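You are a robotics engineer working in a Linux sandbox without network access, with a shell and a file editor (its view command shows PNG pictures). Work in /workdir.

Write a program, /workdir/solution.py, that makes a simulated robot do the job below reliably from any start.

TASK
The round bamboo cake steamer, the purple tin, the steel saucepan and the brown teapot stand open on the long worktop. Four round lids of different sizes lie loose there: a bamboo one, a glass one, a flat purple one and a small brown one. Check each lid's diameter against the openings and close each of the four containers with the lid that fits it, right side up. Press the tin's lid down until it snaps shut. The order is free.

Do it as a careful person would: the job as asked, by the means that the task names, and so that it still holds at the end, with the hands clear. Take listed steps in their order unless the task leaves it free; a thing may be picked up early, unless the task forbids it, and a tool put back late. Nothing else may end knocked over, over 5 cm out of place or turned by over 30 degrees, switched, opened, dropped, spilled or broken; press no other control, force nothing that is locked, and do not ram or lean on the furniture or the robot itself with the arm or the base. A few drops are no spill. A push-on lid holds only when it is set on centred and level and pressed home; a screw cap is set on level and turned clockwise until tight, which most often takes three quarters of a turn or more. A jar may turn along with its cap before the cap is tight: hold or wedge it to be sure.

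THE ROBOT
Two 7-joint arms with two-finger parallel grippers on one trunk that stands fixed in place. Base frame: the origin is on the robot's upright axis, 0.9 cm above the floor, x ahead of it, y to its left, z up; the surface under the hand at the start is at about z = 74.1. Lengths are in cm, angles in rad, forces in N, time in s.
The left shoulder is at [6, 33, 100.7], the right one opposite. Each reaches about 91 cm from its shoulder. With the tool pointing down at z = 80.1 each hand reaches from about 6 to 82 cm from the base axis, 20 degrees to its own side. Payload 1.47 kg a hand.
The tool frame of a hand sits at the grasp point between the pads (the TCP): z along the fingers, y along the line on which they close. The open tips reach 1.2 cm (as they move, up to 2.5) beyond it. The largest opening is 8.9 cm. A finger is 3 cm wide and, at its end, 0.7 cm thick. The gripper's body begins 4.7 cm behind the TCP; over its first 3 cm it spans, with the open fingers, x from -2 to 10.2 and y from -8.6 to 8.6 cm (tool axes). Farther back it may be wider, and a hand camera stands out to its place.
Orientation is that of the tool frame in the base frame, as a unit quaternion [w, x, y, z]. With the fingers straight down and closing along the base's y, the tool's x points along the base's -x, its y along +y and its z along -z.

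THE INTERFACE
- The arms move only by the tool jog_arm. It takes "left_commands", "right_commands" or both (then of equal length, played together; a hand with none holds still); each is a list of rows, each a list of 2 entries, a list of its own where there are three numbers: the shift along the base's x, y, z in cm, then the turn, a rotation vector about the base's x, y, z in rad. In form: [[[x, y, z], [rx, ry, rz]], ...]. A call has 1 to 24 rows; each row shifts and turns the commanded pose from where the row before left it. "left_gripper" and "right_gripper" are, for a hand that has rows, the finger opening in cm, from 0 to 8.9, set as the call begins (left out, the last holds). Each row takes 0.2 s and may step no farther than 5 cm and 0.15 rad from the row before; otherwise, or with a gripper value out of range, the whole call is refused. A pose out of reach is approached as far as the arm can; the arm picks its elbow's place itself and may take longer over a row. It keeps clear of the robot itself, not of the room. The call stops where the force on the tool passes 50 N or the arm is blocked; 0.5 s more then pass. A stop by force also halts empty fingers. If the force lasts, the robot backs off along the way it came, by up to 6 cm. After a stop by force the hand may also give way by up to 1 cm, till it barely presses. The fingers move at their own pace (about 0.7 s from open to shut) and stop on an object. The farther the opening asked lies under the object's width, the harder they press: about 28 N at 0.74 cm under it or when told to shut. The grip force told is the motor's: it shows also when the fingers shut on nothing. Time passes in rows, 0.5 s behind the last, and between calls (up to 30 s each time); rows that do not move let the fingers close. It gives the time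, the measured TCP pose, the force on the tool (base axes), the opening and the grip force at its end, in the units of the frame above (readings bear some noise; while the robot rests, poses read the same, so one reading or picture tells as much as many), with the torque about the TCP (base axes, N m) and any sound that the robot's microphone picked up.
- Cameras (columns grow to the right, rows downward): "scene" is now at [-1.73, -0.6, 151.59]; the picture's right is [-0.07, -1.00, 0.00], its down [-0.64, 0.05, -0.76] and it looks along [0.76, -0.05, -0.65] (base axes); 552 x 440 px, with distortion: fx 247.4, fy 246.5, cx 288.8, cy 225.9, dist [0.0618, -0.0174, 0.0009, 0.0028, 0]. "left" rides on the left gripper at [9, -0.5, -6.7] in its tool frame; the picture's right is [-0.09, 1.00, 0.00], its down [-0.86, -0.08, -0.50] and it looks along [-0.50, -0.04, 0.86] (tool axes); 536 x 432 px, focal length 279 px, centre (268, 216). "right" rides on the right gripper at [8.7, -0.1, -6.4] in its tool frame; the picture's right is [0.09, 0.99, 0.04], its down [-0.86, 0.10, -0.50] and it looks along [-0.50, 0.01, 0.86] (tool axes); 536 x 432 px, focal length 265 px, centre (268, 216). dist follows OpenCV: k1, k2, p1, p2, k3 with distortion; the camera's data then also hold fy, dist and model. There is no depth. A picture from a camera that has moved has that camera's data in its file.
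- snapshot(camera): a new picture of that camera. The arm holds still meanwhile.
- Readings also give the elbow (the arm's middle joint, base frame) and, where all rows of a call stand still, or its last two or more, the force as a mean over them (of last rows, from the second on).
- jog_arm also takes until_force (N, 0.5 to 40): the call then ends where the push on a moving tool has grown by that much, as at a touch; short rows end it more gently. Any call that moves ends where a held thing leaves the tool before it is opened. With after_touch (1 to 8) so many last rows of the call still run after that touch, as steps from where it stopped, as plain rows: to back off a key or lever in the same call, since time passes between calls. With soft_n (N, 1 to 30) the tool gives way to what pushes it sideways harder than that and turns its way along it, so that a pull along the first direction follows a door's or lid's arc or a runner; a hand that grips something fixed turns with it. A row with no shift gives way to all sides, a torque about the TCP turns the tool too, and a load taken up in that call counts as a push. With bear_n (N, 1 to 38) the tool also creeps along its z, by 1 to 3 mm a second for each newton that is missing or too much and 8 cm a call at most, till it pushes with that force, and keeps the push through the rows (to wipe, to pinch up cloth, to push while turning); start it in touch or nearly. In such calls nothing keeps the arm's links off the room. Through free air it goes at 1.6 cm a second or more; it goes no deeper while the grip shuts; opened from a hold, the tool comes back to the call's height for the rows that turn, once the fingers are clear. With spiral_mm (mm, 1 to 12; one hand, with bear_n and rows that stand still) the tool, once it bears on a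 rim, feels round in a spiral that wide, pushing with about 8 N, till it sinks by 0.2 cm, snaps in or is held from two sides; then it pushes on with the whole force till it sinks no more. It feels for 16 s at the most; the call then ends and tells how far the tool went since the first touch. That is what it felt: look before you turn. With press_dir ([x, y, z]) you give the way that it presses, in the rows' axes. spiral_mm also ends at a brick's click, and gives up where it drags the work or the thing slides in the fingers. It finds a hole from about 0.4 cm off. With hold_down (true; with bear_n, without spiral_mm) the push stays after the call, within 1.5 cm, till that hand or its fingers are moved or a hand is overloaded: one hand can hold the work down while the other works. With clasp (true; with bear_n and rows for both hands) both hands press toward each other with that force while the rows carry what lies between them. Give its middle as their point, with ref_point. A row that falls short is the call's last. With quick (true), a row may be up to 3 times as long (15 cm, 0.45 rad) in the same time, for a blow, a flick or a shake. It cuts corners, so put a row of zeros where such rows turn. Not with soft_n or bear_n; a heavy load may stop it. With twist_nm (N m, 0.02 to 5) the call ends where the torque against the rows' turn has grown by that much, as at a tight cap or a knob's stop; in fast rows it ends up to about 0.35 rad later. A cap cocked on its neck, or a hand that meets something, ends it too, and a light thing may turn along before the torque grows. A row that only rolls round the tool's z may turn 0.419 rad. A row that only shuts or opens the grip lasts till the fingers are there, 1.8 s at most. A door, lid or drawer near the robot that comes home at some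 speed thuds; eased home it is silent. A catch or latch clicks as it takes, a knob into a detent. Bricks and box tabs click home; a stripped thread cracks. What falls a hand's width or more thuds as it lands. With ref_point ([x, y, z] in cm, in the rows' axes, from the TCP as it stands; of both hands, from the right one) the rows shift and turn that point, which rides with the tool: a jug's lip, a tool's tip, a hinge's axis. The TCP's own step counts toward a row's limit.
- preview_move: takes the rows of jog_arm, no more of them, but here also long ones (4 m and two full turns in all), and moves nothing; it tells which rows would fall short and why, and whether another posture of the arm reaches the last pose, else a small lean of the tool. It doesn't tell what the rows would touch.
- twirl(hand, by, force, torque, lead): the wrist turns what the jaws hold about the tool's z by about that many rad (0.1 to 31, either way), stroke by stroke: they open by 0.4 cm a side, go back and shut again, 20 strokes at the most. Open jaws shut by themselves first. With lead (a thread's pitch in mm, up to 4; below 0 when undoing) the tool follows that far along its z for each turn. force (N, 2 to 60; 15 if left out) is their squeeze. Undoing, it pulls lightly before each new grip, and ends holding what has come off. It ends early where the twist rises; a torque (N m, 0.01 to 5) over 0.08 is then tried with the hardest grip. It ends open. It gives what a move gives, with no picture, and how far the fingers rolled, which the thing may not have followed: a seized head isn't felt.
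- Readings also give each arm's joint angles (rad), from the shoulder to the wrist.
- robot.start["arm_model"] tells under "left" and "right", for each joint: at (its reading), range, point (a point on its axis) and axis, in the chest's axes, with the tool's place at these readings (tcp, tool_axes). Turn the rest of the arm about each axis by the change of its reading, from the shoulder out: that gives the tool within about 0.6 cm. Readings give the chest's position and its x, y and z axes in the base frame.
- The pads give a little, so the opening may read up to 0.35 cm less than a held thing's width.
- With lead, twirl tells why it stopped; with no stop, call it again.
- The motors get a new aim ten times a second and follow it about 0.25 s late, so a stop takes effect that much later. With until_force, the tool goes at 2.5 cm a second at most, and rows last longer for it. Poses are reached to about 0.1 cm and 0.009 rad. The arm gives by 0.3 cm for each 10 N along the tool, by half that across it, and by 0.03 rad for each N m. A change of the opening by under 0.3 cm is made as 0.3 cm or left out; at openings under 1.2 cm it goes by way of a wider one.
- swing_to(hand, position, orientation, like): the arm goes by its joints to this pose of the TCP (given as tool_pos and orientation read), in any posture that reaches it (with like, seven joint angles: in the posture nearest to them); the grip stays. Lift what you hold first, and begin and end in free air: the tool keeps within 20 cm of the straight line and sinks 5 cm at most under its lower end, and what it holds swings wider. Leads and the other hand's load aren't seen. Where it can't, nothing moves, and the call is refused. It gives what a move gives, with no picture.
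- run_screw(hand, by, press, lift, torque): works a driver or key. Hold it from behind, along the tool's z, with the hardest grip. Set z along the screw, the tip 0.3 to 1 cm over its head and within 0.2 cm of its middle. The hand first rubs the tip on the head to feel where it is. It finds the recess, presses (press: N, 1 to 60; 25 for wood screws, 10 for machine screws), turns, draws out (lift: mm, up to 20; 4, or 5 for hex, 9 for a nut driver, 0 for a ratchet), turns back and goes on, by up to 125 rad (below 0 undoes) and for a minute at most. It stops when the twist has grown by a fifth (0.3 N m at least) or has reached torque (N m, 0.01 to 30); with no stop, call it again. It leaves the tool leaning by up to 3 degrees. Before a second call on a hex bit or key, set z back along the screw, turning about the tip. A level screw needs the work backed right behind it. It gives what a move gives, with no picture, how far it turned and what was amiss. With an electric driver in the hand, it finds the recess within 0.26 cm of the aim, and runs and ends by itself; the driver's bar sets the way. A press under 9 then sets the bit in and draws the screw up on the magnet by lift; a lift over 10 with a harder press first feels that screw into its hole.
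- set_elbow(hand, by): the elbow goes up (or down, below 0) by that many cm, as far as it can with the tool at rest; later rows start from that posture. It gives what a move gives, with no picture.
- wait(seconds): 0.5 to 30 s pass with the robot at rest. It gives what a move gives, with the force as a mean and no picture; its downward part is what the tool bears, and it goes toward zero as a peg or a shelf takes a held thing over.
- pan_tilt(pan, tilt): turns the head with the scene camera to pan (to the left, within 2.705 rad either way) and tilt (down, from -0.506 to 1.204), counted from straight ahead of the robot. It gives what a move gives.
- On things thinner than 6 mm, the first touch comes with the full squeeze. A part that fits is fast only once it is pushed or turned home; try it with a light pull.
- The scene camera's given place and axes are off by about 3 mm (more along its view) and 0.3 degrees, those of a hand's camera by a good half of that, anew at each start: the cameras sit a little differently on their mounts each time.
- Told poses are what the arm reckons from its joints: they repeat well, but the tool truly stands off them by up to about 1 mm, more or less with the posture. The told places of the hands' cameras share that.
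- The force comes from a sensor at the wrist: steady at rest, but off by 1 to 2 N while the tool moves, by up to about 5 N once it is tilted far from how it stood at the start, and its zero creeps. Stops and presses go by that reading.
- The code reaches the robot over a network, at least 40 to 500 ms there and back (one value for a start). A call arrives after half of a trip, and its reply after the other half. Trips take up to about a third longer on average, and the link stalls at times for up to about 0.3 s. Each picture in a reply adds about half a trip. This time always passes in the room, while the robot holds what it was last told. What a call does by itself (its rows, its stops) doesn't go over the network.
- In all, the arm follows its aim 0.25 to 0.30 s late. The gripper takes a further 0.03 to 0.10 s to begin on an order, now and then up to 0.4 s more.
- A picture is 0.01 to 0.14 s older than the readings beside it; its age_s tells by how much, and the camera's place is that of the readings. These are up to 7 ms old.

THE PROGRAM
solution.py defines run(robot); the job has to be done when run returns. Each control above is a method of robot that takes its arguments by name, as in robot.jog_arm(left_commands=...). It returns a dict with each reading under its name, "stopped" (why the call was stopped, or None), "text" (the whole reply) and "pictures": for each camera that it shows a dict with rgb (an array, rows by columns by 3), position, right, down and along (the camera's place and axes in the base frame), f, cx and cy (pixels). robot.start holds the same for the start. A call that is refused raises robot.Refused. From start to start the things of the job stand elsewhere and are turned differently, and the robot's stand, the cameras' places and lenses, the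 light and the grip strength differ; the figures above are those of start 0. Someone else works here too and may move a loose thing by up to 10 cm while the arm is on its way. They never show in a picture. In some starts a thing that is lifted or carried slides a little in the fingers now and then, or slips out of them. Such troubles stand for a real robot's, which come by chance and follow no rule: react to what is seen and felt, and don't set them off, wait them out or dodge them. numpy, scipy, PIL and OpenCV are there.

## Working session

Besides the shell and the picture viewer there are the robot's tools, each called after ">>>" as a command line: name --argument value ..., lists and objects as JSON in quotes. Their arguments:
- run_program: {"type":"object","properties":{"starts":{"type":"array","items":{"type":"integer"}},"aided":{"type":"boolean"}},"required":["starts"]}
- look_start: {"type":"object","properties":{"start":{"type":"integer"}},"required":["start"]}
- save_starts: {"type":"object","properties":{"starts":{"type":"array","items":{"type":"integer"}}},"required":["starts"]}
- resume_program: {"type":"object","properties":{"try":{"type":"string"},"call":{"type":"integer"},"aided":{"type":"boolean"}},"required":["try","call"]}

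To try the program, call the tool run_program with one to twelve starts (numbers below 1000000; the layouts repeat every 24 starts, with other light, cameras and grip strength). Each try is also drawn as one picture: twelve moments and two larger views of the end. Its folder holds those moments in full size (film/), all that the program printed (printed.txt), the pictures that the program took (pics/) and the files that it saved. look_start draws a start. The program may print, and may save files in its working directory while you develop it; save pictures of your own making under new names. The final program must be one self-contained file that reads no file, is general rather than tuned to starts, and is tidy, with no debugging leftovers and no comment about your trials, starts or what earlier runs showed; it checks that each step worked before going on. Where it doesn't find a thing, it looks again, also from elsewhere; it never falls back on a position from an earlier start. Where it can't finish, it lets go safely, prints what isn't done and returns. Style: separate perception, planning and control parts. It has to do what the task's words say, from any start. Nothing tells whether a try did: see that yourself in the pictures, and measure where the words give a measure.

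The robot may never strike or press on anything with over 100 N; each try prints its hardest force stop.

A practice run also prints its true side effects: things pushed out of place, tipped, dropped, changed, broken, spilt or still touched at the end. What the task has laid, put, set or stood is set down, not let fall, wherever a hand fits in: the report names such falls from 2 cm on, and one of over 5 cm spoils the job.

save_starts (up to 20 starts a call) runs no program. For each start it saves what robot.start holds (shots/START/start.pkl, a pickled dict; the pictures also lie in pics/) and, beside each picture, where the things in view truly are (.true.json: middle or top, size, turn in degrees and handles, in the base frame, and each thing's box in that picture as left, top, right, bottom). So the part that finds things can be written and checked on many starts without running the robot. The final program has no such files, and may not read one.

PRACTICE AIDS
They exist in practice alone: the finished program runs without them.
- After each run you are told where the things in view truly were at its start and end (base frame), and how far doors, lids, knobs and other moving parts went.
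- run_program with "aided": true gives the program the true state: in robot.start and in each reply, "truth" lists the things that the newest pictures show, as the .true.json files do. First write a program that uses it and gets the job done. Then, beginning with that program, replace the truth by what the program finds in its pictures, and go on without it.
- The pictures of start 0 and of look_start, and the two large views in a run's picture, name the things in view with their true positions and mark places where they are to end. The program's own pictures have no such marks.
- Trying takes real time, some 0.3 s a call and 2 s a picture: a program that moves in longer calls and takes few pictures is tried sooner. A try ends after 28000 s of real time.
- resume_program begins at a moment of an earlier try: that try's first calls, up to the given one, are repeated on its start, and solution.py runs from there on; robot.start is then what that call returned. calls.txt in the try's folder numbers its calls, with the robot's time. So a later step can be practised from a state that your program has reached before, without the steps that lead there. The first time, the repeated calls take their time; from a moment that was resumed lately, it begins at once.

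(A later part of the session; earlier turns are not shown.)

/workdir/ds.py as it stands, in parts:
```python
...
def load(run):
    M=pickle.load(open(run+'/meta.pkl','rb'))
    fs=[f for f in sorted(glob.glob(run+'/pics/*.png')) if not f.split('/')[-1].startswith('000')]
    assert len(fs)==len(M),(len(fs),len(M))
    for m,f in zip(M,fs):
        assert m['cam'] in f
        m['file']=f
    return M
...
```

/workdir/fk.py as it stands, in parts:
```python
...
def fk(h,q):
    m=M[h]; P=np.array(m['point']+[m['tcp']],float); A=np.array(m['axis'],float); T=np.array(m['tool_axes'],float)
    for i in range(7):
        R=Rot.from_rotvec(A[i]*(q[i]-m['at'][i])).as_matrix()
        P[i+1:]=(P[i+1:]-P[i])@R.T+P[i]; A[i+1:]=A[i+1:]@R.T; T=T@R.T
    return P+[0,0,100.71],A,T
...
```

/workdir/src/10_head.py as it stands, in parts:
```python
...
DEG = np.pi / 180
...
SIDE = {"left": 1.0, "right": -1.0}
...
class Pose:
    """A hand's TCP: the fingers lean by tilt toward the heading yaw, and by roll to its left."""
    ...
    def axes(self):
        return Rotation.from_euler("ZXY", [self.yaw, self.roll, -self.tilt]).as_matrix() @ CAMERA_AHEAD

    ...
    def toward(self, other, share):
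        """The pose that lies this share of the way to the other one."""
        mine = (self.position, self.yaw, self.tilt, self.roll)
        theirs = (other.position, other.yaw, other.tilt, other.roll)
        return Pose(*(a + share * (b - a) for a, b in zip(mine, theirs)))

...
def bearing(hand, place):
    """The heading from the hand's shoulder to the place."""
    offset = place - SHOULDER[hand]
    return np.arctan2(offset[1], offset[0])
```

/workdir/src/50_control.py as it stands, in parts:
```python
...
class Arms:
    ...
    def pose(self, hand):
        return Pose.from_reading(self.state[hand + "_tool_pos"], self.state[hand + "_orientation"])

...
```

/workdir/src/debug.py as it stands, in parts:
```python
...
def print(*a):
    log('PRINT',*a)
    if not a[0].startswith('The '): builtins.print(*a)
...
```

```bash
cd /workdir && grep '    \.' runs/014_start1/log.txt | awk '$1<50' | sed -E 's/ F \[[^]]*\] w [0-9.]+//' | cut -c1-170; echo;  grep '    \..* r ' runs/014_start10/log.txt | awk '$1>215 && $1<345' | sed -E 's/ F \[[^]]*\] w [0-9.]+//' | cut -c1-170 | awk 'NR<16 || NR>24'; grep -c swing runs/014_*/log.txt
```

```text
   6.3     . jog_a l [ 43.1   16.94 105.09] ytr [ 0.3 -0.1 -0.1] q [ 1.  -0.3 -0.5  2.1 -0.1  1.3  0.5] e [  6.  38. 130.]  do
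   6.3     . jog_a r [ 41.35 -26.83 106.72] ytr [-0.1 -0.3  0.2] q [ 0.7 -0.5 -0.4  2.1 -0.2  1.4  0.4] e [  1. -40. 129.]  do
   8.2     . jog_a l [ 43.94  35.03 112.02] ytr [-0.6 30.3  0. ] q [ 0.7 -0.9 -0.5  2.4 -0.6  1.1  0.4] e [ -7.  49. 122.]  travel<travel
   8.2     . jog_a r [ 43.98 -35.04 112.03] ytr [ 0.1 30.1 -0. ] q [ 0.6 -0.8 -0.4  2.4 -0.5  1.   0.3] e [ -9. -45. 124.]  travel<travel
   9.9     . swing l [ 43.96  35.01 112.01] ytr [-0.5 30.1  0. ] q [-0.1 -0.7 -0.   2.4  0.   0.9 -0.1] e [-10.  32. 126.]  survey<do
  12.9     . jog_a l [ 62.02  17.97 112.02] ytr [ 0.  30.3  0.1] q [-0.  -0.   0.4  1.8 -0.2  0.8  0.4] e [ 10.  31. 130.]  travel<travel
  12.9     . jog_a r [ 62.09 -18.04 112.  ] ytr [ 0.1 30.   0.1] q [ 0.8 -0.  -0.4  1.8 -0.2  0.8  0.4] e [ 10. -32. 130.]  travel<travel
  20.5     . jog_a r [ 43.87 -35.03 111.98] ytr [ 0.1 30.1 -0. ] q [ 0.6 -0.8 -0.4  2.4 -0.5  1.   0.3] e [ -8. -45. 124.]  travel<travel
  22.2     . jog_a l [ 50.99  23.72 100.41] ytr [-14.2  30.3   0. ] q [ 0.1 -0.4  0.1  2.5  0.2  0.5 -0.2] e [ -0.  33. 130.]  travel<travel
  29.0     . jog_a l [50.85 23.64 87.28] ytr [-14.2  29.5  -0.1] q [ 0.1 -0.1  0.1  2.7  0.3  0.  -0.3] e [  9.  32. 130.]  approach<pick_up
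  32.4     . jog_a l [50.85 23.76 82.82] ytr [-14.2  30.   -0. ] q [-0.   0.1  0.4  2.6  1.2 -0.1 -1.1] e [ 14.  31. 129.]  approach<pick_up
  35.6     . jog_a l [51.   23.73 81.17] ytr [-13.7  29.9   0.1] q [-0.5  0.3  0.9  2.5  1.3 -0.3 -1.2] e [ 18.  35. 128.] TOUCH take<pick_up
  36.5     . jog_a l [50.95 23.75 81.39] ytr [-13.7  29.9   0.1] q [-0.5  0.3  0.9  2.5  1.3 -0.3 -1.3] e [ 17.  34. 128.]  take<pick_up
  38.4     . jog_a l [50.94 23.75 81.39] ytr [-13.7  29.9   0.1] q [-0.5  0.3  0.9  2.5  1.3 -0.3 -1.3] e [ 17.  34. 128.]  take<pick_up
  40.5     . jog_a l [50.95 23.78 82.23] ytr [-13.7  30.1  -0. ] q [-0.3  0.2  0.8  2.5  1.5 -0.2 -1.4] e [ 16.  33. 129.]  pick_up<close
  42.3     . jog_a l [50.99 23.71 85.21] ytr [-13.8  30.   -0.1] q [-0.7  0.3  1.2  2.3  2.1 -0.4 -2.1] e [ 17.  36. 128.]  pick_up<close
  45.1     . jog_a l [ 50.94  23.76 103.6 ] ytr [-13.7  30.1  -0. ] q [-1.2  0.4  1.8  1.9  2.4 -0.9 -2.5] e [ 15.  42. 128.]  raise_lid<pick_up
  46.2     . jog_a l [ 50.96  23.77 103.55] ytr [-13.8  30.1   0. ] q [-1.2  0.4  1.8  1.9  2.4 -0.9 -2.5] e [ 15.  42. 128.]  raise_lid<place
  48.7     . jog_a l [ 68.26  15.8  103.51] ytr [-15.4  30.1  -0. ] q [ 0.1  1.   1.3  0.5  1.9 -1.4 -2.9] e [ 32.  26. 114.]  place<close
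  49.8     . jog_a l [ 68.28  15.85 103.46] ytr [-15.3  30.1   0.1] q [ 0.1  1.1  1.3  0.5  1.9 -1.4 -2.9] e [ 32.  26. 114.]  raise_lid<recover

 215.9     . jog_a r [ 46.04 -44.65  91.59] ytr [-16.3  30.    0.2] q [-0.2 -0.4 -0.1  2.8 -0.1  0.2  0.1] e [  0. -32. 130.]  lower_onto<lower_onto
 218.6     . jog_a r [ 46.15 -44.67  90.25] ytr [-16.2  30.    0.2] q [-0.2 -0.3 -0.1  2.8 -0.1  0.1  0.1] e [  2. -32. 130.] TOUCH lower_onto<lower_onto
 220.7     . jog_a r [ 46.07 -44.67  90.24] ytr [-16.2  30.    0.2] q [-0.2 -0.3 -0.1  2.8 -0.1  0.1  0.1] e [  2. -32. 130.]  let_go<let_go
 222.5     . jog_a r [ 46.   -44.59  99.27] ytr [-16.1  30.1   0.2] q [-0.2 -0.5 -0.1  2.7 -0.1  0.5  0.1] e [ -4. -31. 129.]  travel<travel
 223.7     . jog_a r [ 45.52 -44.49 100.01] ytr [-16.7  30.    0.2] q [-0.2 -0.6 -0.1  2.7 -0.1  0.5  0.1] e [ -5. -31. 128.]  travel<travel
 225.7     . jog_a r [ 35.83 -41.73 103.  ] ytr [-16.3  30.3  -0.4] q [-0.2 -1.1 -0.   2.8 -0.1  0.8  0.1] e [-16. -28. 120.]  travel<travel
 227.7     . jog_a r [ 44.05 -34.97 112.03] ytr [ 0.1 29.7 -0.3] q [-0.  -0.7 -0.   2.4  0.   0.9 -0.1] e [-10. -33. 126.]  travel<travel
 231.6     . jog_a r [52.02 -4.4  99.2 ] ytr [12.4 45.1 20.3] q [ 0.4 -0.1  0.2  2.5  0.4 -0.1  0.2] e [  8. -31. 130.]  travel<travel
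 233.4     . jog_a r [51.92 -4.3  96.63] ytr [11.8 44.9 19.8] q [ 0.3 -0.   0.3  2.5  0.4 -0.2  0.1] e [  9. -30. 130.]  travel<travel
 240.4     . jog_a r [52.16 -4.32 83.64] ytr [11.8 45.  19.8] q [ 0.3  0.4  0.3  2.5  0.2 -0.6  0.3] e [ 20. -26. 126.]  approach<pick_up
 244.1     . jog_a r [51.91 -4.23 79.09] ytr [12.3 45.1 20.4] q [ 0.4  0.6  0.2  2.5  0.1 -0.8  0.3] e [ 24. -25. 123.]  approach<pick_up
 246.6     . jog_a r [51.96 -4.33 77.93] ytr [11.8 45.  19.9] q [ 0.4  0.6  0.2  2.5  0.2 -0.8  0.3] e [ 25. -24. 122.]  take<pick_up
 253.2     . jog_a r [51.96 -4.33 76.89] ytr [12. 45. 20.] q [ 0.4  0.6  0.2  2.5  0.1 -0.8  0.3] e [ 26. -24. 121.] TOUCH take<pick_up
 254.1     . jog_a r [51.94 -4.34 77.11] ytr [11.8 45.  19.9] q [ 0.4  0.6  0.2  2.5  0.1 -0.8  0.3] e [ 25. -24. 121.]  take<pick_up
 255.5     . jog_a r [51.99 -3.43 77.16] ytr [12.  45.1 20. ] q [ 0.4  0.6  0.2  2.5  0.2 -0.8  0.3] e [ 25. -23. 121.]  take<pick_up
 272.5     . jog_a r [51.99 -2.66 96.66] ytr [11.7 45.1 19.7] q [ 0.9  0.  -0.1  2.4  1.2 -0.2 -0.6] e [ 10. -28. 130.]  raise_lid<recover
 273.4     . jog_a r [51.97 -2.61 96.67] ytr [11.7 45.1 19.7] q [ 0.9  0.  -0.1  2.4  1.2 -0.2 -0.6] e [ 10. -28. 130.]  raise_lid<recover
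 275.2     . jog_a r [51.91 -3.66 96.96] ytr [12.  45.1 19.9] q [ 0.8 -0.  -0.1  2.4  1.2 -0.2 -0.5] e [ 10. -29. 130.]  let_go<let_go
 278.3     . jog_a r [51.92 -3.66 99.33] ytr [12.  45.1 19.7] q [ 2.4  0.4 -1.7  2.3  1.5  0.2 -0.6] e [  2. -22. 128.]  recover<close
 280.8     . jog_a r [ 43.96 -35.06 111.92] ytr [ 0.2 30.   0.2] q [ 2.4  0.9 -2.7  2.4  0.6  1.1 -0.5] e [ -6. -18. 123.]  travel<travel
 286.0     . swing r [ 43.94 -35.03 111.93] ytr [ 0.2 29.9  0.3] q [-0.1 -0.7 -0.   2.4  0.   0.9 -0.1] e [-10. -32. 126.]  survey<close
 290.8     . jog_a r [52.06 -2.44 99.31] ytr [12. 45. 20.] q [-0.1 -0.1  0.7  2.5  0.1 -0.1  0.5] e [  8. -30. 130.]  travel<travel
 292.7     . jog_a r [51.93 -2.32 96.66] ytr [12. 45. 20.] q [-0.8 -0.1  1.4  2.5  0.1 -0.2  0.5] e [  9. -29. 130.]  travel<travel
 299.6     . jog_a r [51.99 -2.33 83.58] ytr [12. 45. 20.] q [-1.9 -0.5  2.4  2.5 -0.3 -0.6  1. ] e [ 15. -18. 124.]  approach<pick_up
 303.1     . jog_a r [51.91 -2.31 79.07] ytr [12. 45. 20.] q [-2.  -0.7  2.5  2.5 -0.3 -0.7  1. ] e [ 17. -15. 121.]  approach<pick_up
 305.5     . jog_a r [51.82 -2.31 78.05] ytr [12. 45. 20.] q [-2.  -0.7  2.5  2.4 -0.3 -0.8  1. ] e [ 18. -14. 120.]  take<pick_up
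 312.3     . jog_a r [51.84 -2.3  76.84] ytr [12. 45. 20.] q [-2.  -0.7  2.5  2.4 -0.3 -0.8  1. ] e [ 18. -13. 119.] TOUCH take<pick_up
 313.2     . jog_a r [51.81 -2.29 77.05] ytr [12. 45. 20.] q [-2.  -0.7  2.5  2.4 -0.3 -0.8  1. ] e [ 18. -13. 119.]  take<pick_up
 314.5     . jog_a r [51.84 -1.41 77.13] ytr [12. 45. 20.] q [-2.  -0.7  2.5  2.4 -0.2 -0.8  1. ] e [ 18. -13. 119.]  take<pick_up
 316.5     . jog_a r [51.93 -0.85 77.08] ytr [11.5 44.9 19.4] q [-2.  -0.7  2.5  2.4 -0.2 -0.7  1. ] e [ 17. -13. 119.]  take<pick_up
 318.6     . jog_a r [51.92 -0.83 77.75] ytr [11.4 44.7 19.3] q [-1.9 -0.7  2.5  2.4 -0.2 -0.7  1. ] e [ 17. -13. 120.]  pick_up<close
 320.6     . jog_a r [51.95 -0.83 80.76] ytr [11.4 44.7 19.2] q [-1.9 -0.6  2.5  2.4 -0.3 -0.7  1. ] e [ 16. -15. 122.]  pick_up<close
 326.6     . jog_a r [52.01 -0.77 99.13] ytr [11.5 44.8 19.5] q [-0.5 -0.1  1.2  2.4 -0.1 -0.1  0.7] e [  8. -28. 130.]  raise_lid<pick_up
 327.5     . jog_a r [52.01 -0.77 99.13] ytr [11.5 44.8 19.5] q [-0.5 -0.1  1.2  2.4 -0.1 -0.1  0.7] e [  8. -28. 130.]  raise_lid<place
 333.0     . jog_a r [69.76 -8.23 99.33] ytr [11.2 45.  19.4] q [-2.6 -0.3  3.   1.9  0.9  0.1 -0.5] e [ 19. -26. 127.]  place<close
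 336.0     . jog_a r [ 77.92 -11.66  99.41] ytr [11.2 45.  19.2] q [-2.7 -0.5  2.9  1.6  0.9  0.3 -0.5] e [ 24. -25. 123.]  place<close
 340.1     . jog_a r [ 66.48 -11.79  98.93] ytr [11.2 45.  19.2] q [-2.5 -0.2  2.9  2.   1.1  0.1 -0.7] e [ 16. -28. 128.]  sight<place
 344.5     . jog_a r [ 77.75 -11.91  99.17] ytr [11.2 45.  19.2] q [-2.6 -0.6  2.8  1.6  1.   0.4 -0.6] e [ 23. -24. 123.]  lower_onto<lower_onto
runs/014_start1/log.txt:3
runs/014_start10/log.txt:4
runs/014_start11/log.txt:2
runs/014_start2/log.txt:2
runs/014_start26/log.txt:4
runs/014_start3/log.txt:3
runs/014_start4/log.txt:2
runs/014_start5/log.txt:2
runs/014_start6/log.txt:3
runs/014_start7/log.txt:2
```

```bash
cd /workdir && cat fk.py; python - <<'E'
import pickle
s=pickle.load(open('/workdir/shots/12/start.pkl','rb'))
for h in ('left','right'):
    m=s['arm_model'][h]
    print(h); 
    for k,v in m.items():
        if isinstance(v,list) and isinstance(v[0],dict):
            for j in v: print('  ',j)
        else: print('  ',k,v)
E
```

```text
import pickle,numpy as np
from scipy.spatial.transform import Rotation as Rot
M=pickle.load(open('shots/0/start.pkl','rb'))['arm_model']
def fk(h,q):
    m=M[h]; P=np.array(m['point']+[m['tcp']],float); A=np.array(m['axis'],float); T=np.array(m['tool_axes'],float)
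    for i in range(7):
        R=Rot.from_rotvec(A[i]*(q[i]-m['at'][i])).as_matrix()
        P[i+1:]=(P[i+1:]-P[i])@R.T+P[i]; A[i+1:]=A[i+1:]@R.T; T=T@R.T
    return P+[0,0,100.71],A,T
if __name__=='__main__':
    np.set_printoptions(precision=1,suppress=True)
    for q in ([0.73, 0.35, -0.21, 2.37, 0.31, -0.09, -0.12],[0.9, 0.92, -0.39, 1.45, 0.5, 0.33, -0.13]):
        print(fk('right',q)[0].tolist().__repr__()[:0],fk('right',q)[0][2:])
left
   at [0.68155, -0.50719, -0.1501, 1.94499, -0.07365, 1.69768, -2.60072]
   range [[-3.05433, 3.05433], [-2.02458, 2.05949], [-3.05433, 3.05433], [-0.05236, 3.15905], [-3.05433, 3.05433], [-1.65806, 3.10669], [-3.05433, 3.05433]]
   point [[6.0, 33.0, 0.0], [6.0, 33.0, 0.0], [-5.05, 41.97, 25.61], [-1.04, 39.72, 28.13], [27.54, 23.23, 40.17], [27.54, 23.23, 40.17], [34.06, 19.31, 30.47]]
   axis [[0.0, 0.0, -1.0], [0.63, 0.7766, 0.0], [0.3773, -0.306, -0.8741], [0.5213, 0.8502, -0.0727], [-0.8504, 0.5105, -0.1275], [0.5147, 0.8574, 0.0003], [-0.0009, 0.0002, 1.0]]
   slides [False, False, False, False, False, False, False]
   tcp [34.08, 19.31, 15.49]
   tool_axes [[-1.0, -0.0002, -0.0009], [-0.0002, 1.0, -0.0002], [0.0009, -0.0002, -1.0]]
right
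   at [0.98978, -0.36477, -0.32027, 1.96559, -0.11467, 1.5242, -2.44468]
   range [[-3.05433, 3.05433], [-2.02458, 2.05949], [-3.05433, 3.05433], [-0.05236, 3.15905], [-3.05433, 3.05433], [-1.65806, 3.10669], [-3.05433, 3.05433]]
   point [[6.0, -33.0, 0.0], [6.0, -33.0, 0.0], [0.26, -41.74, 27.37], [4.2, -38.75, 29.15], [31.32, -17.29, 35.24], [31.32, -17.29, 35.24], [37.17, -12.44, 25.54]]
   axis [[0.0, 0.0, 1.0], [-0.8359, 0.5488, 0.0], [-0.1958, -0.2982, 0.9342], [-0.632, 0.7668, 0.1123], [0.7675, 0.6394, -0.0468], [-0.6401, 0.7683, -0.002], [0.0011, -0.0017, -1.0]]
   slides [False, False, False, False, False, False, False]
   tcp [37.19, -12.47, 10.56]
   tool_axes [[-1.0, 0.0021, -0.0011], [0.0021, 1.0, -0.0017], [0.0011, -0.0017, -1.0]]
```

```bash
cd /workdir && for s in 1 2 3 4 5 6 7 11 26; do echo "== $s"; awk '/GRASP purple/{f=1} f' runs/014_start$s/log.txt | grep '    \.' | grep -E 'raise_lid<pick|place<close|sight<place|let_go' | sed -E 's/ F \[[^]]*\] w [0-9.]+//; s/ytr \[[^]]*\] //; s/ +\. jog_a//; s/ +/ /g; s/ e \[.*\]//; s/<.*//' | paste - - | cut -c1-200; done
```

```text
== 1
 299.8 l [46.08 11.96 99.05] q [ 0.5 -0.4 0.1 2.8 0.7 -0.1 -0.1] raise_lid	 299.8 r [46.09 -3.51 99.08] q [-0. -0.3 0.9 2.6 1. -0. -0.2] raise_lid
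 306.1 l [63.31 3.41 99.24] q [ 0.7 0.2 -0.1 2.1 0.6 -0. -0.1] place	 306.1 r [ 63.13 -11.95 99.3 ] q [-0. 0.1 0.5 2.2 0.9 0. -0.5] place
 309.8 l [74. -2.14 99.35] q [ 0.7 0.6 -0.2 1.6 0.5 0.2 0. ] place	 309.8 r [ 73.79 -17.46 99.38] q [-0. 0.4 0.3 1.8 0.7 0.2 -0.5] place
 313.8 l [62.63 -2.08 99.11] q [ 1. 0.3 -0.4 2. 0.4 0. 0.2] sight	 313.8 r [ 62.38 -17.43 99.17] q [-0.2 0. 0.5 2.2 1.2 0.1 -0.8] sight
 328.0 l [73.87 -0.52 93.33] q [ 0.5 0.6 -0. 1.6 0.5 0. -0.1] let_go	 328.0 r [ 73.67 -18.73 93.27] q [-0.2 0.5 0.5 1.9 0.9 0. -0.7] let_go
== 2
 280.2 l [ 51.35 23.2 100.63] q [ 0.7 -0.5 -0.5 2.7 0.4 0.1 -0.3] raise_lid	 280.2 r [ 51.48 7.56 100.56] q [-1.1 -0.3 1.9 2.2 0.2 0. 0.6] raise_lid
 286.6 l [ 70.13 19.66 100.44] q [ 2.5 -0.3 -2.3 2. 0.4 0.1 -0.3] place	 286.6 r [ 70.29 4.02 100.57] q [-2.3 -0.5 2.8 1.7 0.5 0.2 0.1] place
 289.3 l [ 77.98 18.2 100.47] q [ 2.8 -0.5 -2.6 1.7 0.2 0.2 -0.1] place	 289.3 r [ 78.12 2.57 100.61] q [-2.5 -0.7 2.8 1.3 0.6 0.3 0. ] place
 293.2 l [ 66.64 18.07 100.54] q [ 2.3 -0.2 -2. 2.2 0.4 0.1 -0.3] sight	 293.2 r [ 66.86 2.44 100.5 ] q [-2.2 -0.4 2.7 1.8 0.6 0.1 0. ] sight
 307.8 l [78.87 19.59 94.4 ] q [ 2.8 -0.7 -2.5 1.7 0. 0.1 -0.1] let_go	 307.8 r [78.95 1.07 94.49] q [-2.4 -0.8 2.8 1.3 0.9 0.3 -0.3] let_go
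== 3
 451.8 l [44.53 24.03 99.69] q [ 0.4 -0.7 -0.2 2.9 0.7 0.2 -0.4] raise_lid	 451.8 r [44.66 8.56 99.5 ] q [-0.6 -0.3 1.4 2.4 -0.2 0. 1.1] raise_lid
 458.4 l [63.02 19.59 99.52] q [ 1.1 0. -0.9 2.2 1.2 0.2 -0.9] place	 458.4 r [63.23 4.15 99.42] q [-2.3 -0.3 2.9 2. 0.1 0. 0.5] place
 462.5 l [75.39 16.64 99.6 ] q [ 0.9 0.5 -0.8 1.7 1.4 0.5 -0.8] place	 462.5 r [75.55 1.22 99.45] q [-2.6 -0.6 3.1 1.5 0.3 0.2 0.1] place
 466.8 l [64.15 16.22 99.31] q [ 1.1 0.1 -0.8 2.1 1.3 0.2 -0.9] sight	 466.8 r [64.29 0.8 99.22] q [-2.4 -0.3 2.9 2. 0.4 0. 0.2] sight
 483.9 l [75.27 17.83 93.44] q [ 0.7 0.6 -0.6 1.7 1.5 0.5 -1. ] let_go	 483.9 r [75.46 -0.62 93.5 ] q [-2.6 -0.7 3.1 1.6 0.7 0.1 -0.2] let_go
== 4
 260.5 l [ 49.06 14.06 101.12] q [ 0.4 -0.4 0.1 2.7 0.8 0. -0.3] raise_lid	 260.5 r [ 49.02 -1.66 101.09] q [ 0.1 0. 0.7 2. 2.5 -0.4 -1.8] raise_lid
 267.0 l [ 66.29 6.45 101.05] q [ 0.5 0.2 -0.1 2. 0.6 0.1 -0.2] place	 267.0 r [ 66.11 -9.27 101.03] q [-0.2 0.5 0.9 1.5 2.5 -0.5 -2.4] place
 270.4 l [ 75.59 2.3 101.13] q [ 0.6 0.5 -0.2 1.6 0.5 0.2 -0. ] place	 270.4 r [ 75.34 -13.41 101.13] q [-0.1 1. 1. 0.8 2.4 -0.8 -2.7] place
 274.5 l [ 64.2 1.95 100.85] q [ 0.7 0.2 -0.2 2. 0.5 0. 0.1] sight	 274.5 r [ 63.95 -13.72 100.79] q [-0.5 0.5 1.1 1.7 2.5 -0.5 -2.4] sight
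 290.4 l [76.49 4.25 94.99] q [ 0.4 0.6 0. 1.6 0.6 0.1 -0.2] let_go	 290.4 r [ 76.35 -14.4 94.89] q [-0.2 1. 1. 1. 2.3 -0.7 -2.6] let_go
== 5
 501.0 l [ 47.64 14.54 100.32] q [ 0.5 -0.4 0. 2.7 0.7 0. -0.3] raise_lid	 501.0 r [ 47.63 -1.24 100.43] q [ 0. -0.2 0.7 2.6 0.1 -0. 0.5] raise_lid
 507.7 l [ 65.77 8.59 100.36] q [ 0.7 0.2 -0.3 2. 0.9 0.1 -0.5] place	 507.7 r [ 65.68 -7.19 100.34] q [-0.1 0.2 0.5 2.1 0.1 0. 0.2] place
 511.9 l [ 78.58 4.35 100.48] q [ 0.6 0.6 -0.3 1.4 0.8 0.3 -0.3] place	 511.9 r [ 78.49 -11.37 100.38] q [-0.1 0.6 0.4 1.6 0.1 0.2 0.1] place
 516.2 l [ 67.2 4.29 100.22] q [ 0.8 0.3 -0.3 1.9 0.8 0.1 -0.3] sight	 516.2 r [ 67.1 -11.45 100.2 ] q [-0.3 0.2 0.7 2.1 0.3 0. -0. ] sight
 533.5 l [78.9 6.68 94.22] q [ 0.5 0.7 -0.1 1.5 0.9 0.2 -0.4] let_go	 533.5 r [ 78.81 -12.11 94.24] q [-0.1 0.7 0.4 1.6 0.1 0.1 0. ] let_go
== 6
 397.3 l [ 47.51 18.98 100.8 ] q [ 0.3 -0.5 0.1 2.7 0.9 0.1 -0.5] raise_lid	 397.3 r [ 47.73 3.34 100.73] q [-0.4 -0.2 1.1 2.4 -0.1 -0. 0.8] raise_lid
 403.5 l [ 64.92 10.87 100.69] q [ 0.5 0.1 -0.1 2.1 0.9 0.1 -0.5] place	 403.5 r [ 65.09 -4.78 100.71] q [-2.3 -0.2 2.8 2. 0.8 0.1 -0.3] place
 406.7 l [ 74.38 6.41 100.8 ] q [ 0.5 0.5 -0.2 1.7 0.7 0.2 -0.2] place	 406.7 r [ 74.39 -9.21 100.76] q [-2.5 -0.4 2.8 1.7 0.9 0.3 -0.5] place
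 410.4 l [ 62.99 6.3 100.52] q [ 0.6 0.1 -0.1 2.1 0.7 0. -0.2] sight	 410.4 r [ 63.05 -9.33 100.59] q [-2.3 -0.1 2.8 2.1 0.9 0.1 -0.5] sight
 423.0 l [74.08 8.06 94.75] q [ 0.3 0.5 0.1 1.7 0.8 0.1 -0.5] let_go	 423.0 r [ 74.08 -10.57 94.7 ] q [-2.4 -0.6 2.6 1.7 1.4 0.3 -0.8] let_go
== 7
 440.3 l [ 44.77 15.63 100.71] q [ 0.6 -0.6 -0.3 2.9 -0.1 0. 0.4] raise_lid	 440.3 r [ 44.86 0. 100.55] q [-0.1 -0.3 0.8 2.6 0.4 -0. 0.4] raise_lid
 447.2 l [ 63.15 10. 100.59] q [ 2.6 -0.2 -2.2 2.2 0.1 -0. 0.1] place	 447.2 r [ 63.29 -5.57 100.58] q [-0.3 0.2 0.7 2.1 -0.4 0. 0.7] place
 450.8 l [ 73.08 6.88 100.54] q [ 3.1 -0.5 -2.7 1.8 -0.2 0.1 0.4] place	 450.8 r [ 73.16 -8.69 100.53] q [-0.3 0.5 0.7 1.8 -0.4 0.1 0.5] place
 455.4 l [ 61.79 6.83 100.51] q [ 2.8 -0.1 -2.4 2.2 -0. -0. 0.4] sight	 455.4 r [ 61.89 -8.73 100.46] q [-0.7 0.2 1.1 2.3 -0.2 -0. 0.5] sight
 475.0 l [72.89 8.03 94.49] q [ 3. -0.6 -2.7 1.8 -0.5 -0. 0.6] let_go	 475.0 r [ 72.97 -10.45 94.49] q [-0.2 0.5 0.5 1.9 -0.4 -0. 0.5] let_go
== 11
 287.4 l [ 51.51 14.03 100.52] q [ 0.6 -0.3 -0.1 2.6 0.8 -0. -0.3] raise_lid	 287.4 r [ 51.49 -1.52 100.45] q [ 2.8 0.2 -2.1 2.4 0.6 -0. 0.1] raise_lid
 293.9 l [ 69.56 8.75 100.45] q [ 0.7 0.3 -0.3 1.9 1. 0.2 -0.5] place	 293.9 r [ 69.55 -6.78 100.48] q [ 0.9 0.4 -0.5 1.9 1. 0.2 -0.5] place
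 297.4 l [ 80.11 5.71 100.45] q [ 0.6 0.7 -0.4 1.4 0.9 0.4 -0.3] place	 297.4 r [ 80.06 -9.79 100.5 ] q [ 0.6 0.7 -0.4 1.4 1. 0.4 -0.5] place
 301.2 l [ 69.16 5.57 100.31] q [ 0.8 0.3 -0.3 1.9 0.9 0.2 -0.4] sight	 301.2 r [ 69.02 -9.95 100.36] q [ 0.8 0.3 -0.4 1.9 1.1 0.2 -0.6] sight
 316.0 l [80.69 6.93 94.27] q [ 0.5 0.8 -0.2 1.4 0.9 0.3 -0.4] let_go	 316.0 r [ 80.69 -11.56 94.27] q [ 0.5 0.7 -0.3 1.4 1.1 0.3 -0.6] let_go
== 26
 926.5 l [ 51.41 23.23 100.79] q [ 0.6 -0.5 -0.4 2.7 0.7 0.1 -0.5] raise_lid	 926.5 r [ 51.73 7.48 100.47] q [-0.2 0.1 0.9 2.1 -1.2 0.2 1.7] raise_lid
 932.8 l [ 69.92 19.79 100.74] q [ 0.9 0.3 -0.7 1.9 1.2 0.4 -0.8] place	 932.8 r [ 70.31 4.03 100.38] q [-0.2 0.7 0.8 1.6 -1.1 0.3 1.2] place
 935.8 l [ 78.41 18.15 100.79] q [ 0.7 0.6 -0.7 1.6 1.3 0.6 -0.7] place	 935.8 r [ 78.79 2.37 100.51] q [-0.1 0.9 0.8 1.2 -1. 0.5 0.9] place
 939.4 l [ 67.42 17.84 100.62] q [ 0.9 0.2 -0.7 2. 1.2 0.3 -0.8] sight	 939.4 r [ 67.73 2.07 100.23] q [-0.2 0.5 0.8 1.8 -1.1 0.2 1.2] sight
 953.0 l [78.73 19.74 94.51] q [ 0.6 0.6 -0.5 1.6 1.4 0.5 -0.9] let_go	 953.0 r [79.07 0.96 94.5 ] q [-0.1 0.9 0.7 1.3 -1. 0.3 1. ] let_go
```

```bash
cd /workdir && cat > ik.py <<'E'
import numpy as np
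from fk import fk,M
from scipy.spatial.transform import Rotation as Rot
exec(open('src/10_head.py').read())
def jac(h,q):
    P,A,T=fk(h,q); return np.vstack([np.cross(A,P[-1]-P[:7]).T/20,A.T]),P,T
def err(h,q,pose):
    P,A,T=fk(h,q)
    return np.concatenate([(pose.position-P[-1])/20,Rot.from_matrix(pose.axes@T).as_rotvec()])
def solve(h,pose,q,n=30,pull=0.0):
    q=np.array(q,float)
    for i in range(n):
        J,P,T=jac(h,q); e=err(h,q,pose)
        Ji=J.T@np.linalg.inv(J@J.T+1e-4*np.eye(6)); d=Ji@e
        if pull and i<n-5:
            g=np.zeros(7); g[2]=-q[2]; g[4]=-0.3*q[4]; d+=pull*(g-Ji@J@g)
        q+=d*min(1,0.3/(np.abs(d).max()+1e-9))
    return q
def nominal(h,pose):
    b=bearing(h,pose.position)
    return solve(h,pose,[-SIDE[h]*b,0.3,0,2.1,0,0.1,0],60,0.5)
def smin(h,q): return np.linalg.svd(jac(h,q)[0])[1][-1]
if __name__=='__main__':
    np.set_printoptions(precision=2,suppress=True,linewidth=200)
    for tilt in (38,45,52):
      for h,y in (('right',-8),):
        print(tilt,h)
        for z in (101,97,93,89,85,81,77.5):
            row=''
            for x in (45,50,56,62,68,74,80):
                p=Pose(np.array([x,y,z],float),-SIDE[h]*12*DEG,tilt*DEG,-SIDE[h]*20*DEG); q=nominal(h,p)
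                row+=' |%5.2f %5.2f %5.2f %.3f'%(q[1],q[4],q[5],smin(h,q))+('!' if np.abs(err(h,q,p)).max()>0.01 else ' ')
            print(z,row)
E
OMP_NUM_THREADS=1 python ik.py
```

```text
38 right
101  |-0.43  0.10  0.16 0.243  |-0.27  0.28  0.15 0.181  |-0.09  0.49  0.19 0.155  | 0.08  0.55  0.24 0.179  | 0.26  0.50  0.30 0.227  | 0.44  0.42  0.38 0.291  | 0.65  0.34  0.50 0.331 
97  |-0.34  0.14  0.01 0.168  |-0.19  0.47  0.02 0.105  |-0.01  0.76  0.09 0.109  | 0.15  0.72  0.15 0.145  | 0.31  0.59  0.21 0.198  | 0.49  0.46  0.29 0.266  | 0.69  0.37  0.42 0.327 
93  |-0.23  0.08 -0.15 0.100  |-0.06  1.32 -0.04 0.055  | 0.09  1.19  0.03 0.088  | 0.23  0.96  0.07 0.119  | 0.39  0.66  0.11 0.175  | 0.55  0.49  0.20 0.248  | 0.74  0.39  0.33 0.316 
89  |-0.07 -0.34 -0.32 0.082  | 0.07 -0.68 -0.31 0.067  | 0.24 -0.73 -0.22 0.079  | 0.39 -0.21 -0.13 0.178  | 0.50  0.27 -0.03 0.215  | 0.63  0.44  0.11 0.244  | 0.80  0.39  0.26 0.306 
85  | 0.10 -0.17 -0.48 0.155  | 0.20 -0.34 -0.43 0.147  | 0.33 -0.51 -0.35 0.139  | 0.47 -0.43 -0.23 0.174  | 0.61 -0.11 -0.12 0.250  | 0.73  0.25  0.02 0.273  | 0.88  0.38  0.18 0.301 
81  | 0.28 -0.11 -0.64 0.235  | 0.35 -0.24 -0.56 0.221  | 0.45 -0.37 -0.46 0.204  | 0.56 -0.44 -0.33 0.200  | 0.70 -0.27 -0.20 0.251  | 0.83  0.05 -0.06 0.302  | 0.96  0.33  0.12 0.303 
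77.5  | 0.44 -0.09 -0.76 0.294  | 0.48 -0.19 -0.66 0.276  | 0.56 -0.31 -0.54 0.253  | 0.66 -0.40 -0.41 0.234  | 0.78 -0.34 -0.26 0.254  | 0.92 -0.08 -0.11 0.311  | 1.05  0.27  0.07 0.311 
45 right
101  |-0.43 -0.07 -0.03 0.195  |-0.27  0.08 -0.05 0.125  |-0.08  0.63 -0.02 0.066  | 0.09  0.77  0.04 0.096  | 0.25  0.63  0.10 0.143  | 0.42  0.47  0.17 0.211  | 0.62  0.37  0.28 0.287 
97  |-0.32 -0.01 -0.19 0.135  |-0.17 -0.07 -0.20 0.074  | 0.03  1.50 -0.07 0.051  | 0.21 -0.09 -0.13 0.112  | 0.33  0.55 -0.03 0.134  | 0.49  0.46  0.07 0.199  | 0.67  0.38  0.19 0.270 
93  |-0.17  0.19 -0.36 0.111  |-0.04 -0.15 -0.35 0.090  | 0.12 -0.47 -0.32 0.083  | 0.28 -0.53 -0.24 0.104  | 0.44 -0.18 -0.15 0.183  | 0.58  0.19 -0.04 0.229  | 0.73  0.35  0.11 0.264 
89  |-0.00  0.11 -0.54 0.162  | 0.10 -0.08 -0.50 0.158  | 0.23 -0.27 -0.44 0.154  | 0.37 -0.41 -0.35 0.154  | 0.52 -0.36 -0.24 0.186  | 0.67 -0.08 -0.12 0.251  | 0.81  0.24  0.02 0.275 
85  | 0.18  0.08 -0.71 0.235  | 0.26 -0.06 -0.64 0.231  | 0.36 -0.19 -0.55 0.220  | 0.47 -0.31 -0.45 0.209  | 0.60 -0.38 -0.33 0.208  | 0.75 -0.23 -0.20 0.253  | 0.90  0.09 -0.05 0.294 
81  | 0.37  0.06 -0.86 0.301  | 0.42 -0.04 -0.77 0.294  | 0.50 -0.16 -0.66 0.278  | 0.59 -0.26 -0.54 0.257  | 0.70 -0.35 -0.42 0.240  | 0.84 -0.32 -0.26 0.254  | 1.00 -0.04 -0.10 0.302 
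77.5  | 0.54  0.05 -0.97 0.346  | 0.57 -0.04 -0.87 0.339  | 0.62 -0.14 -0.74 0.319  | 0.70 -0.23 -0.61 0.293  | 0.80 -0.33 -0.48 0.267  | 0.93 -0.35 -0.32 0.258  | 1.08 -0.13 -0.14 0.299 
52 right
101  |-0.43 -0.05 -0.22 0.175  |-0.24  0.18 -0.26 0.105  |-0.06 -0.09 -0.25 0.050  | 0.12 -0.56 -0.22 0.047  | 0.29 -0.18 -0.15 0.121  | 0.44  0.17 -0.07 0.179  | 0.61  0.31  0.06 0.230 
97  |-0.24  0.56 -0.43 0.125  |-0.11  0.27 -0.42 0.114  | 0.04 -0.04 -0.39 0.103  | 0.19 -0.28 -0.34 0.109  | 0.35 -0.35 -0.26 0.134  | 0.52 -0.14 -0.16 0.196  | 0.68  0.16 -0.04 0.242 
93  |-0.08  0.38 -0.60 0.172  | 0.03  0.17 -0.57 0.171  | 0.16 -0.03 -0.52 0.169  | 0.29 -0.18 -0.45 0.170  | 0.43 -0.30 -0.36 0.175  | 0.59 -0.28 -0.25 0.202  | 0.76 -0.04 -0.12 0.256 
89  | 0.10  0.27 -0.77 0.234  | 0.19  0.12 -0.72 0.238  | 0.29 -0.02 -0.64 0.234  | 0.41 -0.14 -0.55 0.227  | 0.53 -0.25 -0.45 0.219  | 0.67 -0.32 -0.33 0.219  | 0.84 -0.18 -0.18 0.257 
85  | 0.30  0.21 -0.93 0.296  | 0.35  0.10 -0.86 0.300  | 0.43 -0.02 -0.76 0.292  | 0.53 -0.12 -0.65 0.278  | 0.63 -0.21 -0.54 0.260  | 0.76 -0.30 -0.41 0.244  | 0.92 -0.27 -0.25 0.254 
81  | 0.49  0.18 -1.07 0.345  | 0.52  0.08 -0.98 0.350  | 0.58 -0.01 -0.86 0.340  | 0.65 -0.10 -0.74 0.321  | 0.74 -0.19 -0.61 0.296  | 0.86 -0.28 -0.47 0.268  | 1.01 -0.32 -0.30 0.252 
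77.5  | 0.66  0.17 -1.17 0.378  | 0.67  0.08 -1.07 0.384  | 0.70 -0.01 -0.93 0.373  | 0.76 -0.09 -0.80 0.351  | 0.84 -0.18 -0.67 0.321  | 0.95 -0.27 -0.52 0.285  | 1.10 -0.35 -0.34 0.251 
```

```bash
cd /workdir && cat > t11.py <<'E'
from ik import *
import re,sys
np.set_printoptions(precision=2,suppress=True,linewidth=200)
def follow(h,a,b,q,step=1.0):
    n=int(max(np.linalg.norm(b.position-a.position)/step,abs(b.yaw-a.yaw)/0.05,abs(b.tilt-a.tilt)/0.05))+1; s=9
    for i in range(1,n+1):
        q=solve(h,a.toward(b,i/n),q,3); s=min(s,smin(h,q))
    return q,s
if __name__=='__main__':
  last={}
  for run in sys.argv[1:]:
    for l in open(f'runs/{run}/log.txt'):
        if '    .' not in l: continue
        v=[np.array(x.split(),float) for x in re.findall(r'\[([^]]*)\]',l)]
        h='left' if ' l [' in l else 'right'
        p=Pose(v[0],*(v[1]*DEG)); q=solve(h,p,v[3],4)
        if h in last and 'jog' in l and np.linalg.norm(p.position-last[h][0].position)>10:
            q2,s=follow(h,last[h][0],p,last[h][1])
            print(l[:7],h[0],p.position.round(),'s %.2f'%s,q,(q2-q)[[0,2,4,6]])
        last[h]=(p,q)
E
OMP_NUM_THREADS=1 python t11.py 014_start4 | tail -n +1 | cut -c1-150
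```

```text
   8.5  l [ 44.  35. 112.] s 0.45 [ 0.71 -0.89 -0.51  2.39 -0.59  1.08  0.41] [ 0.05 -0.02 -0.04  0.03]
   8.5  r [ 44. -35. 112.] s 0.52 [ 0.28 -0.77 -0.25  2.42 -0.24  0.95  0.14] [ 0.02 -0.01 -0.02  0.01]
  13.7  l [ 62.  18. 112.] s 0.39 [-0.1  -0.03  0.4   1.83 -0.19  0.85  0.39] [ 0.03 -0.03 -0.    0.  ]
  13.7  r [ 62. -18. 112.] s 0.41 [ 0.41 -0.03 -0.09  1.83 -0.21  0.85  0.42] [-0.02  0.02  0.   -0.  ]
  22.1  r [ 44. -35. 112.] s 0.41 [ 0.25 -0.77 -0.23  2.43 -0.23  0.95  0.13] [ 0.04 -0.03 -0.03  0.03]
  24.1  l [ 51.  32. 102.] s 0.39 [-0.08 -0.45  0.12  2.51 -0.07  0.56  0.24] [-0.07  0.06  0.06 -0.04]
  31.1  l [51. 32. 89.] s 0.14 [-0.3  -0.18  0.31  2.69 -0.28  0.11  0.44] [ 0.03 -0.03 -0.03  0.02]
  48.5  l [ 51.  32. 105.] s 0.10 [-0.15 -0.48  0.18  2.45 -0.03  0.65  0.21] [ 0.06 -0.05 -0.04  0.03]
  52.8  l [ 74.  16. 105.] s 0.34 [ 0.    0.42  0.3   1.47 -0.19  0.74  0.11] [-0.01  0.02 -0.01  0.01]
  55.5  l [ 59.   4. 105.] s 0.36 [ 0.21  0.08  0.32  1.91 -0.27  0.68  0.46] [-0.05  0.05 -0.01  0.  ]
  58.0  l [ 61.  19. 105.] s 0.34 [ 0.02 -0.05  0.22  2.06  0.02  0.61 -0.01] [ 0.04 -0.04 -0.    0.  ]
  60.4  l [ 74.  16. 105.] s 0.34 [ 0.09  0.42  0.19  1.47 -0.11  0.74  0.06] [-0.01  0.01 -0.01  0.  ]
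  66.6  l [74. 16. 93.] s 0.35 [ 0.13  0.52  0.12  1.67 -0.12  0.44  0.08] [-0.03  0.04 -0.04  0.03]
  77.2  l [ 74.  16. 101.] s 0.34 [ 0.09  0.43  0.18  1.56 -0.12  0.63  0.07] [ 0. -0.  0. -0.]
  80.4  l [ 64.  19. 102.] s 0.32 [ 0.02  0.07  0.22  2.   -0.02  0.54  0.01] [ 0.01 -0.01  0.   -0.  ]
  83.1  l [ 44.  35. 112.] s 0.32 [-0.07 -0.74  0.    2.43  0.04  0.93 -0.09] [-0.02  0.01  0.01 -0.01]
  86.5  r [ 50. -16. 103.] s 0.43 [ 0.11 -0.22  0.41  2.2  -0.46  0.93  1.31] [-0.05  0.04  0.01 -0.01]
  93.3  r [ 50. -16.  90.] s 0.36 [ 0.01 -0.03  0.51  2.38 -0.76  0.66  1.64] [ 0.06 -0.06 -0.    0.  ]
 110.9  r [ 52. -14. 105.] s 0.37 [ 0.07 -0.16  0.47  2.08 -0.47  0.99  1.31] [ 0. -0. -0.  0.]
 114.8  r [ 75. -23. 105.] s 0.36 [-0.14  0.41  0.35  1.5  -0.21  0.73  0.12] [-0.02  0.02 -0.01  0.01]
 117.3  r [ 62. -11. 105.] s 0.36 [ 0.01  0.08  0.41  1.92 -0.28  0.66  0.45] [-0.01  0.01 -0.    0.  ]
 119.6  r [ 62. -25. 105.] s 0.33 [-0.13 -0.05  0.27  2.07  0.02  0.6  -0.01] [-0.01  0.01  0.   -0.  ]
 122.0  r [ 75. -23. 105.] s 0.34 [-0.06  0.4   0.26  1.5  -0.16  0.73  0.1 ] [-0.  0. -0.  0.]
 140.8  r [ 65. -24. 102.] s 0.31 [-0.17  0.05  0.32  2.02 -0.05  0.55  0.04] [-0.01  0.01 -0.    0.  ]
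 143.4  r [ 44. -35. 112.] s 0.31 [-0.19 -0.74  0.08  2.43  0.15  0.93 -0.17] [-0.01  0.01  0.01 -0.01]
 147.9  r [ 65.  -2. 101.] s 0.32 [ 0.11  0.32  0.41  1.74 -0.08  0.59 -0.1 ] [-0.01  0.02 -0.01  0.01]
 155.8  r [65. -1. 87.] s 0.29 [ 0.19  0.51  0.31  1.88 -0.2   0.26 -0.02] [-0.    0.   -0.01  0.  ]
 162.6  r [ 65.  -1. 101.] s 0.29 [ 0.11  0.33  0.41  1.73 -0.09  0.6  -0.09] [-0.04  0.05 -0.03  0.02]
 172.2  r [61. -6. 87.] s 0.21 [ 0.22  0.36  0.22  2.11 -0.29  0.17  0.22] [-0.03  0.03 -0.04  0.03]
 189.4  r [ 61.  -6. 103.] s 0.20 [ 0.08  0.12  0.39  1.93 -0.08  0.57  0.05] [-0.04  0.05 -0.01  0.01]
 193.7  r [ 49. -36. 103.] s 0.31 [-0.14 -0.52  0.06  2.55  0.06  0.59 -0.04] [-0.02  0.02  0.02 -0.01]
 195.8  r [ 42. -26. 103.] s 0.43 [-0.08 -0.8   0.29  2.69  0.12  0.72  0.19] [ 0.02 -0.01 -0.02  0.01]
 217.8  r [ 38. -36. 105.] s 0.43 [-0.11 -0.99  0.03  2.75  0.04  0.86 -0.03] [-0.02  0.01  0.02 -0.02]
 223.8  l [ 49.  15. 101.] s 0.17 [ 0.57 -0.43 -0.11  2.71  0.59  0.02 -0.2 ] [-0.  0.  0. -0.]
 223.8  r [ 49.  -3. 101.] s 0.12 [ 0.12 -0.23  0.55  2.55  0.33 -0.05  0.31] [-0.01  0.01  0.02 -0.02]
 233.1  l [49. 16. 85.] s 0.11 [ 2.24 -0.49 -1.83  2.8   0.31 -0.67 -0.23] [-0.    0.01  0.01 -0.01]
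 233.1  r [49. -3. 85.] s 0.05 [ 0.    0.39  0.79  2.57  0.56 -0.68 -0.05] [-0.02  0.02  0.01 -0.02]
 260.5  l [ 49.  14. 101.] s 0.07 [ 0.42 -0.39  0.1   2.67  0.8   0.04 -0.3 ] [-0.02  0.03  0.04 -0.03]
 260.5  r [ 49.  -2. 101.] s 0.04 [ 0.11  0.02  0.71  2.03  2.45 -0.37 -1.82] [ 0.03 -0.03  0.   -0.  ]
 267.0  l [ 66.   6. 101.] s 0.08 [ 0.53  0.22 -0.06  2.02  0.63  0.08 -0.18] [-0.06  0.06 -0.05  0.04]
 267.0  r [ 66.  -9. 101.] s 0.09 [-0.24  0.52  0.87  1.48  2.51 -0.51 -2.38] [ 0.03 -0.05  0.07 -0.05]
 270.4  l [ 76.   2. 101.] s 0.14 [ 0.55  0.54 -0.15  1.56  0.52  0.23 -0.05] [-0.  0. -0.  0.]
 270.4  r [ 75. -13. 101.] s 0.13 [-0.13  0.95  0.98  0.82  2.39 -0.8  -2.68] [ 0.   -0.02  0.02 -0.01]
 274.5  l [ 64.   2. 101.] s 0.12 [ 0.73  0.23 -0.2   2.04  0.45  0.04  0.07] [ 0.03 -0.02  0.03 -0.02]
 274.5  r [ 64. -14. 101.] s 0.17 [-0.54  0.47  1.1   1.67  2.5  -0.46 -2.4 ] [ 0.03 -0.07  0.1  -0.08]
 279.2  l [ 76.   3. 101.] s 0.13 [ 0.5   0.56 -0.1   1.53  0.48  0.24 -0.03] [ 0.01 -0.02  0.02 -0.01]
 279.2  r [ 76. -13. 101.] s 0.08 [-0.07  1.05  1.08  0.65  2.28 -0.89 -2.71] [-0.  0. -0.  0.]
 295.4  l [ 44.  35. 112.] s 0.20 [ 0.33 -0.78 -0.28  2.42 -0.29  0.95  0.18] [-0.03  0.02  0.03 -0.02]
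 302.0  r [ 44. -35. 112.] s 0.10 [-1.77  0.58  2.31  1.91  2.42 -1.2  -2.5 ] [ 2.22 -1.59 -0.47 -1.21]
 313.4  r [ 75.  -6. 107.] s 0.27 [ 0.19  0.6   0.28  1.14 -0.22  0.91  0.1 ] [-0.01  0.02 -0.02  0.01]
 316.0  r [ 66.  -9. 110.] s 0.29 [ 0.1   0.2   0.31  1.63 -0.09  0.8   0.06] [-0.02  0.02 -0.01  0.  ]
 318.1  r [ 77.  -5. 101.] s 0.22 [ 0.22  0.78  0.28  0.97 -0.24  0.98  0.1 ] [ 0.01 -0.03  0.02 -0.01]
 338.1  r [ 44. -35. 112.] s 0.25 [-0.07 -0.74  0.    2.43  0.04  0.93 -0.09] [-0.04  0.03  0.03 -0.03]
```

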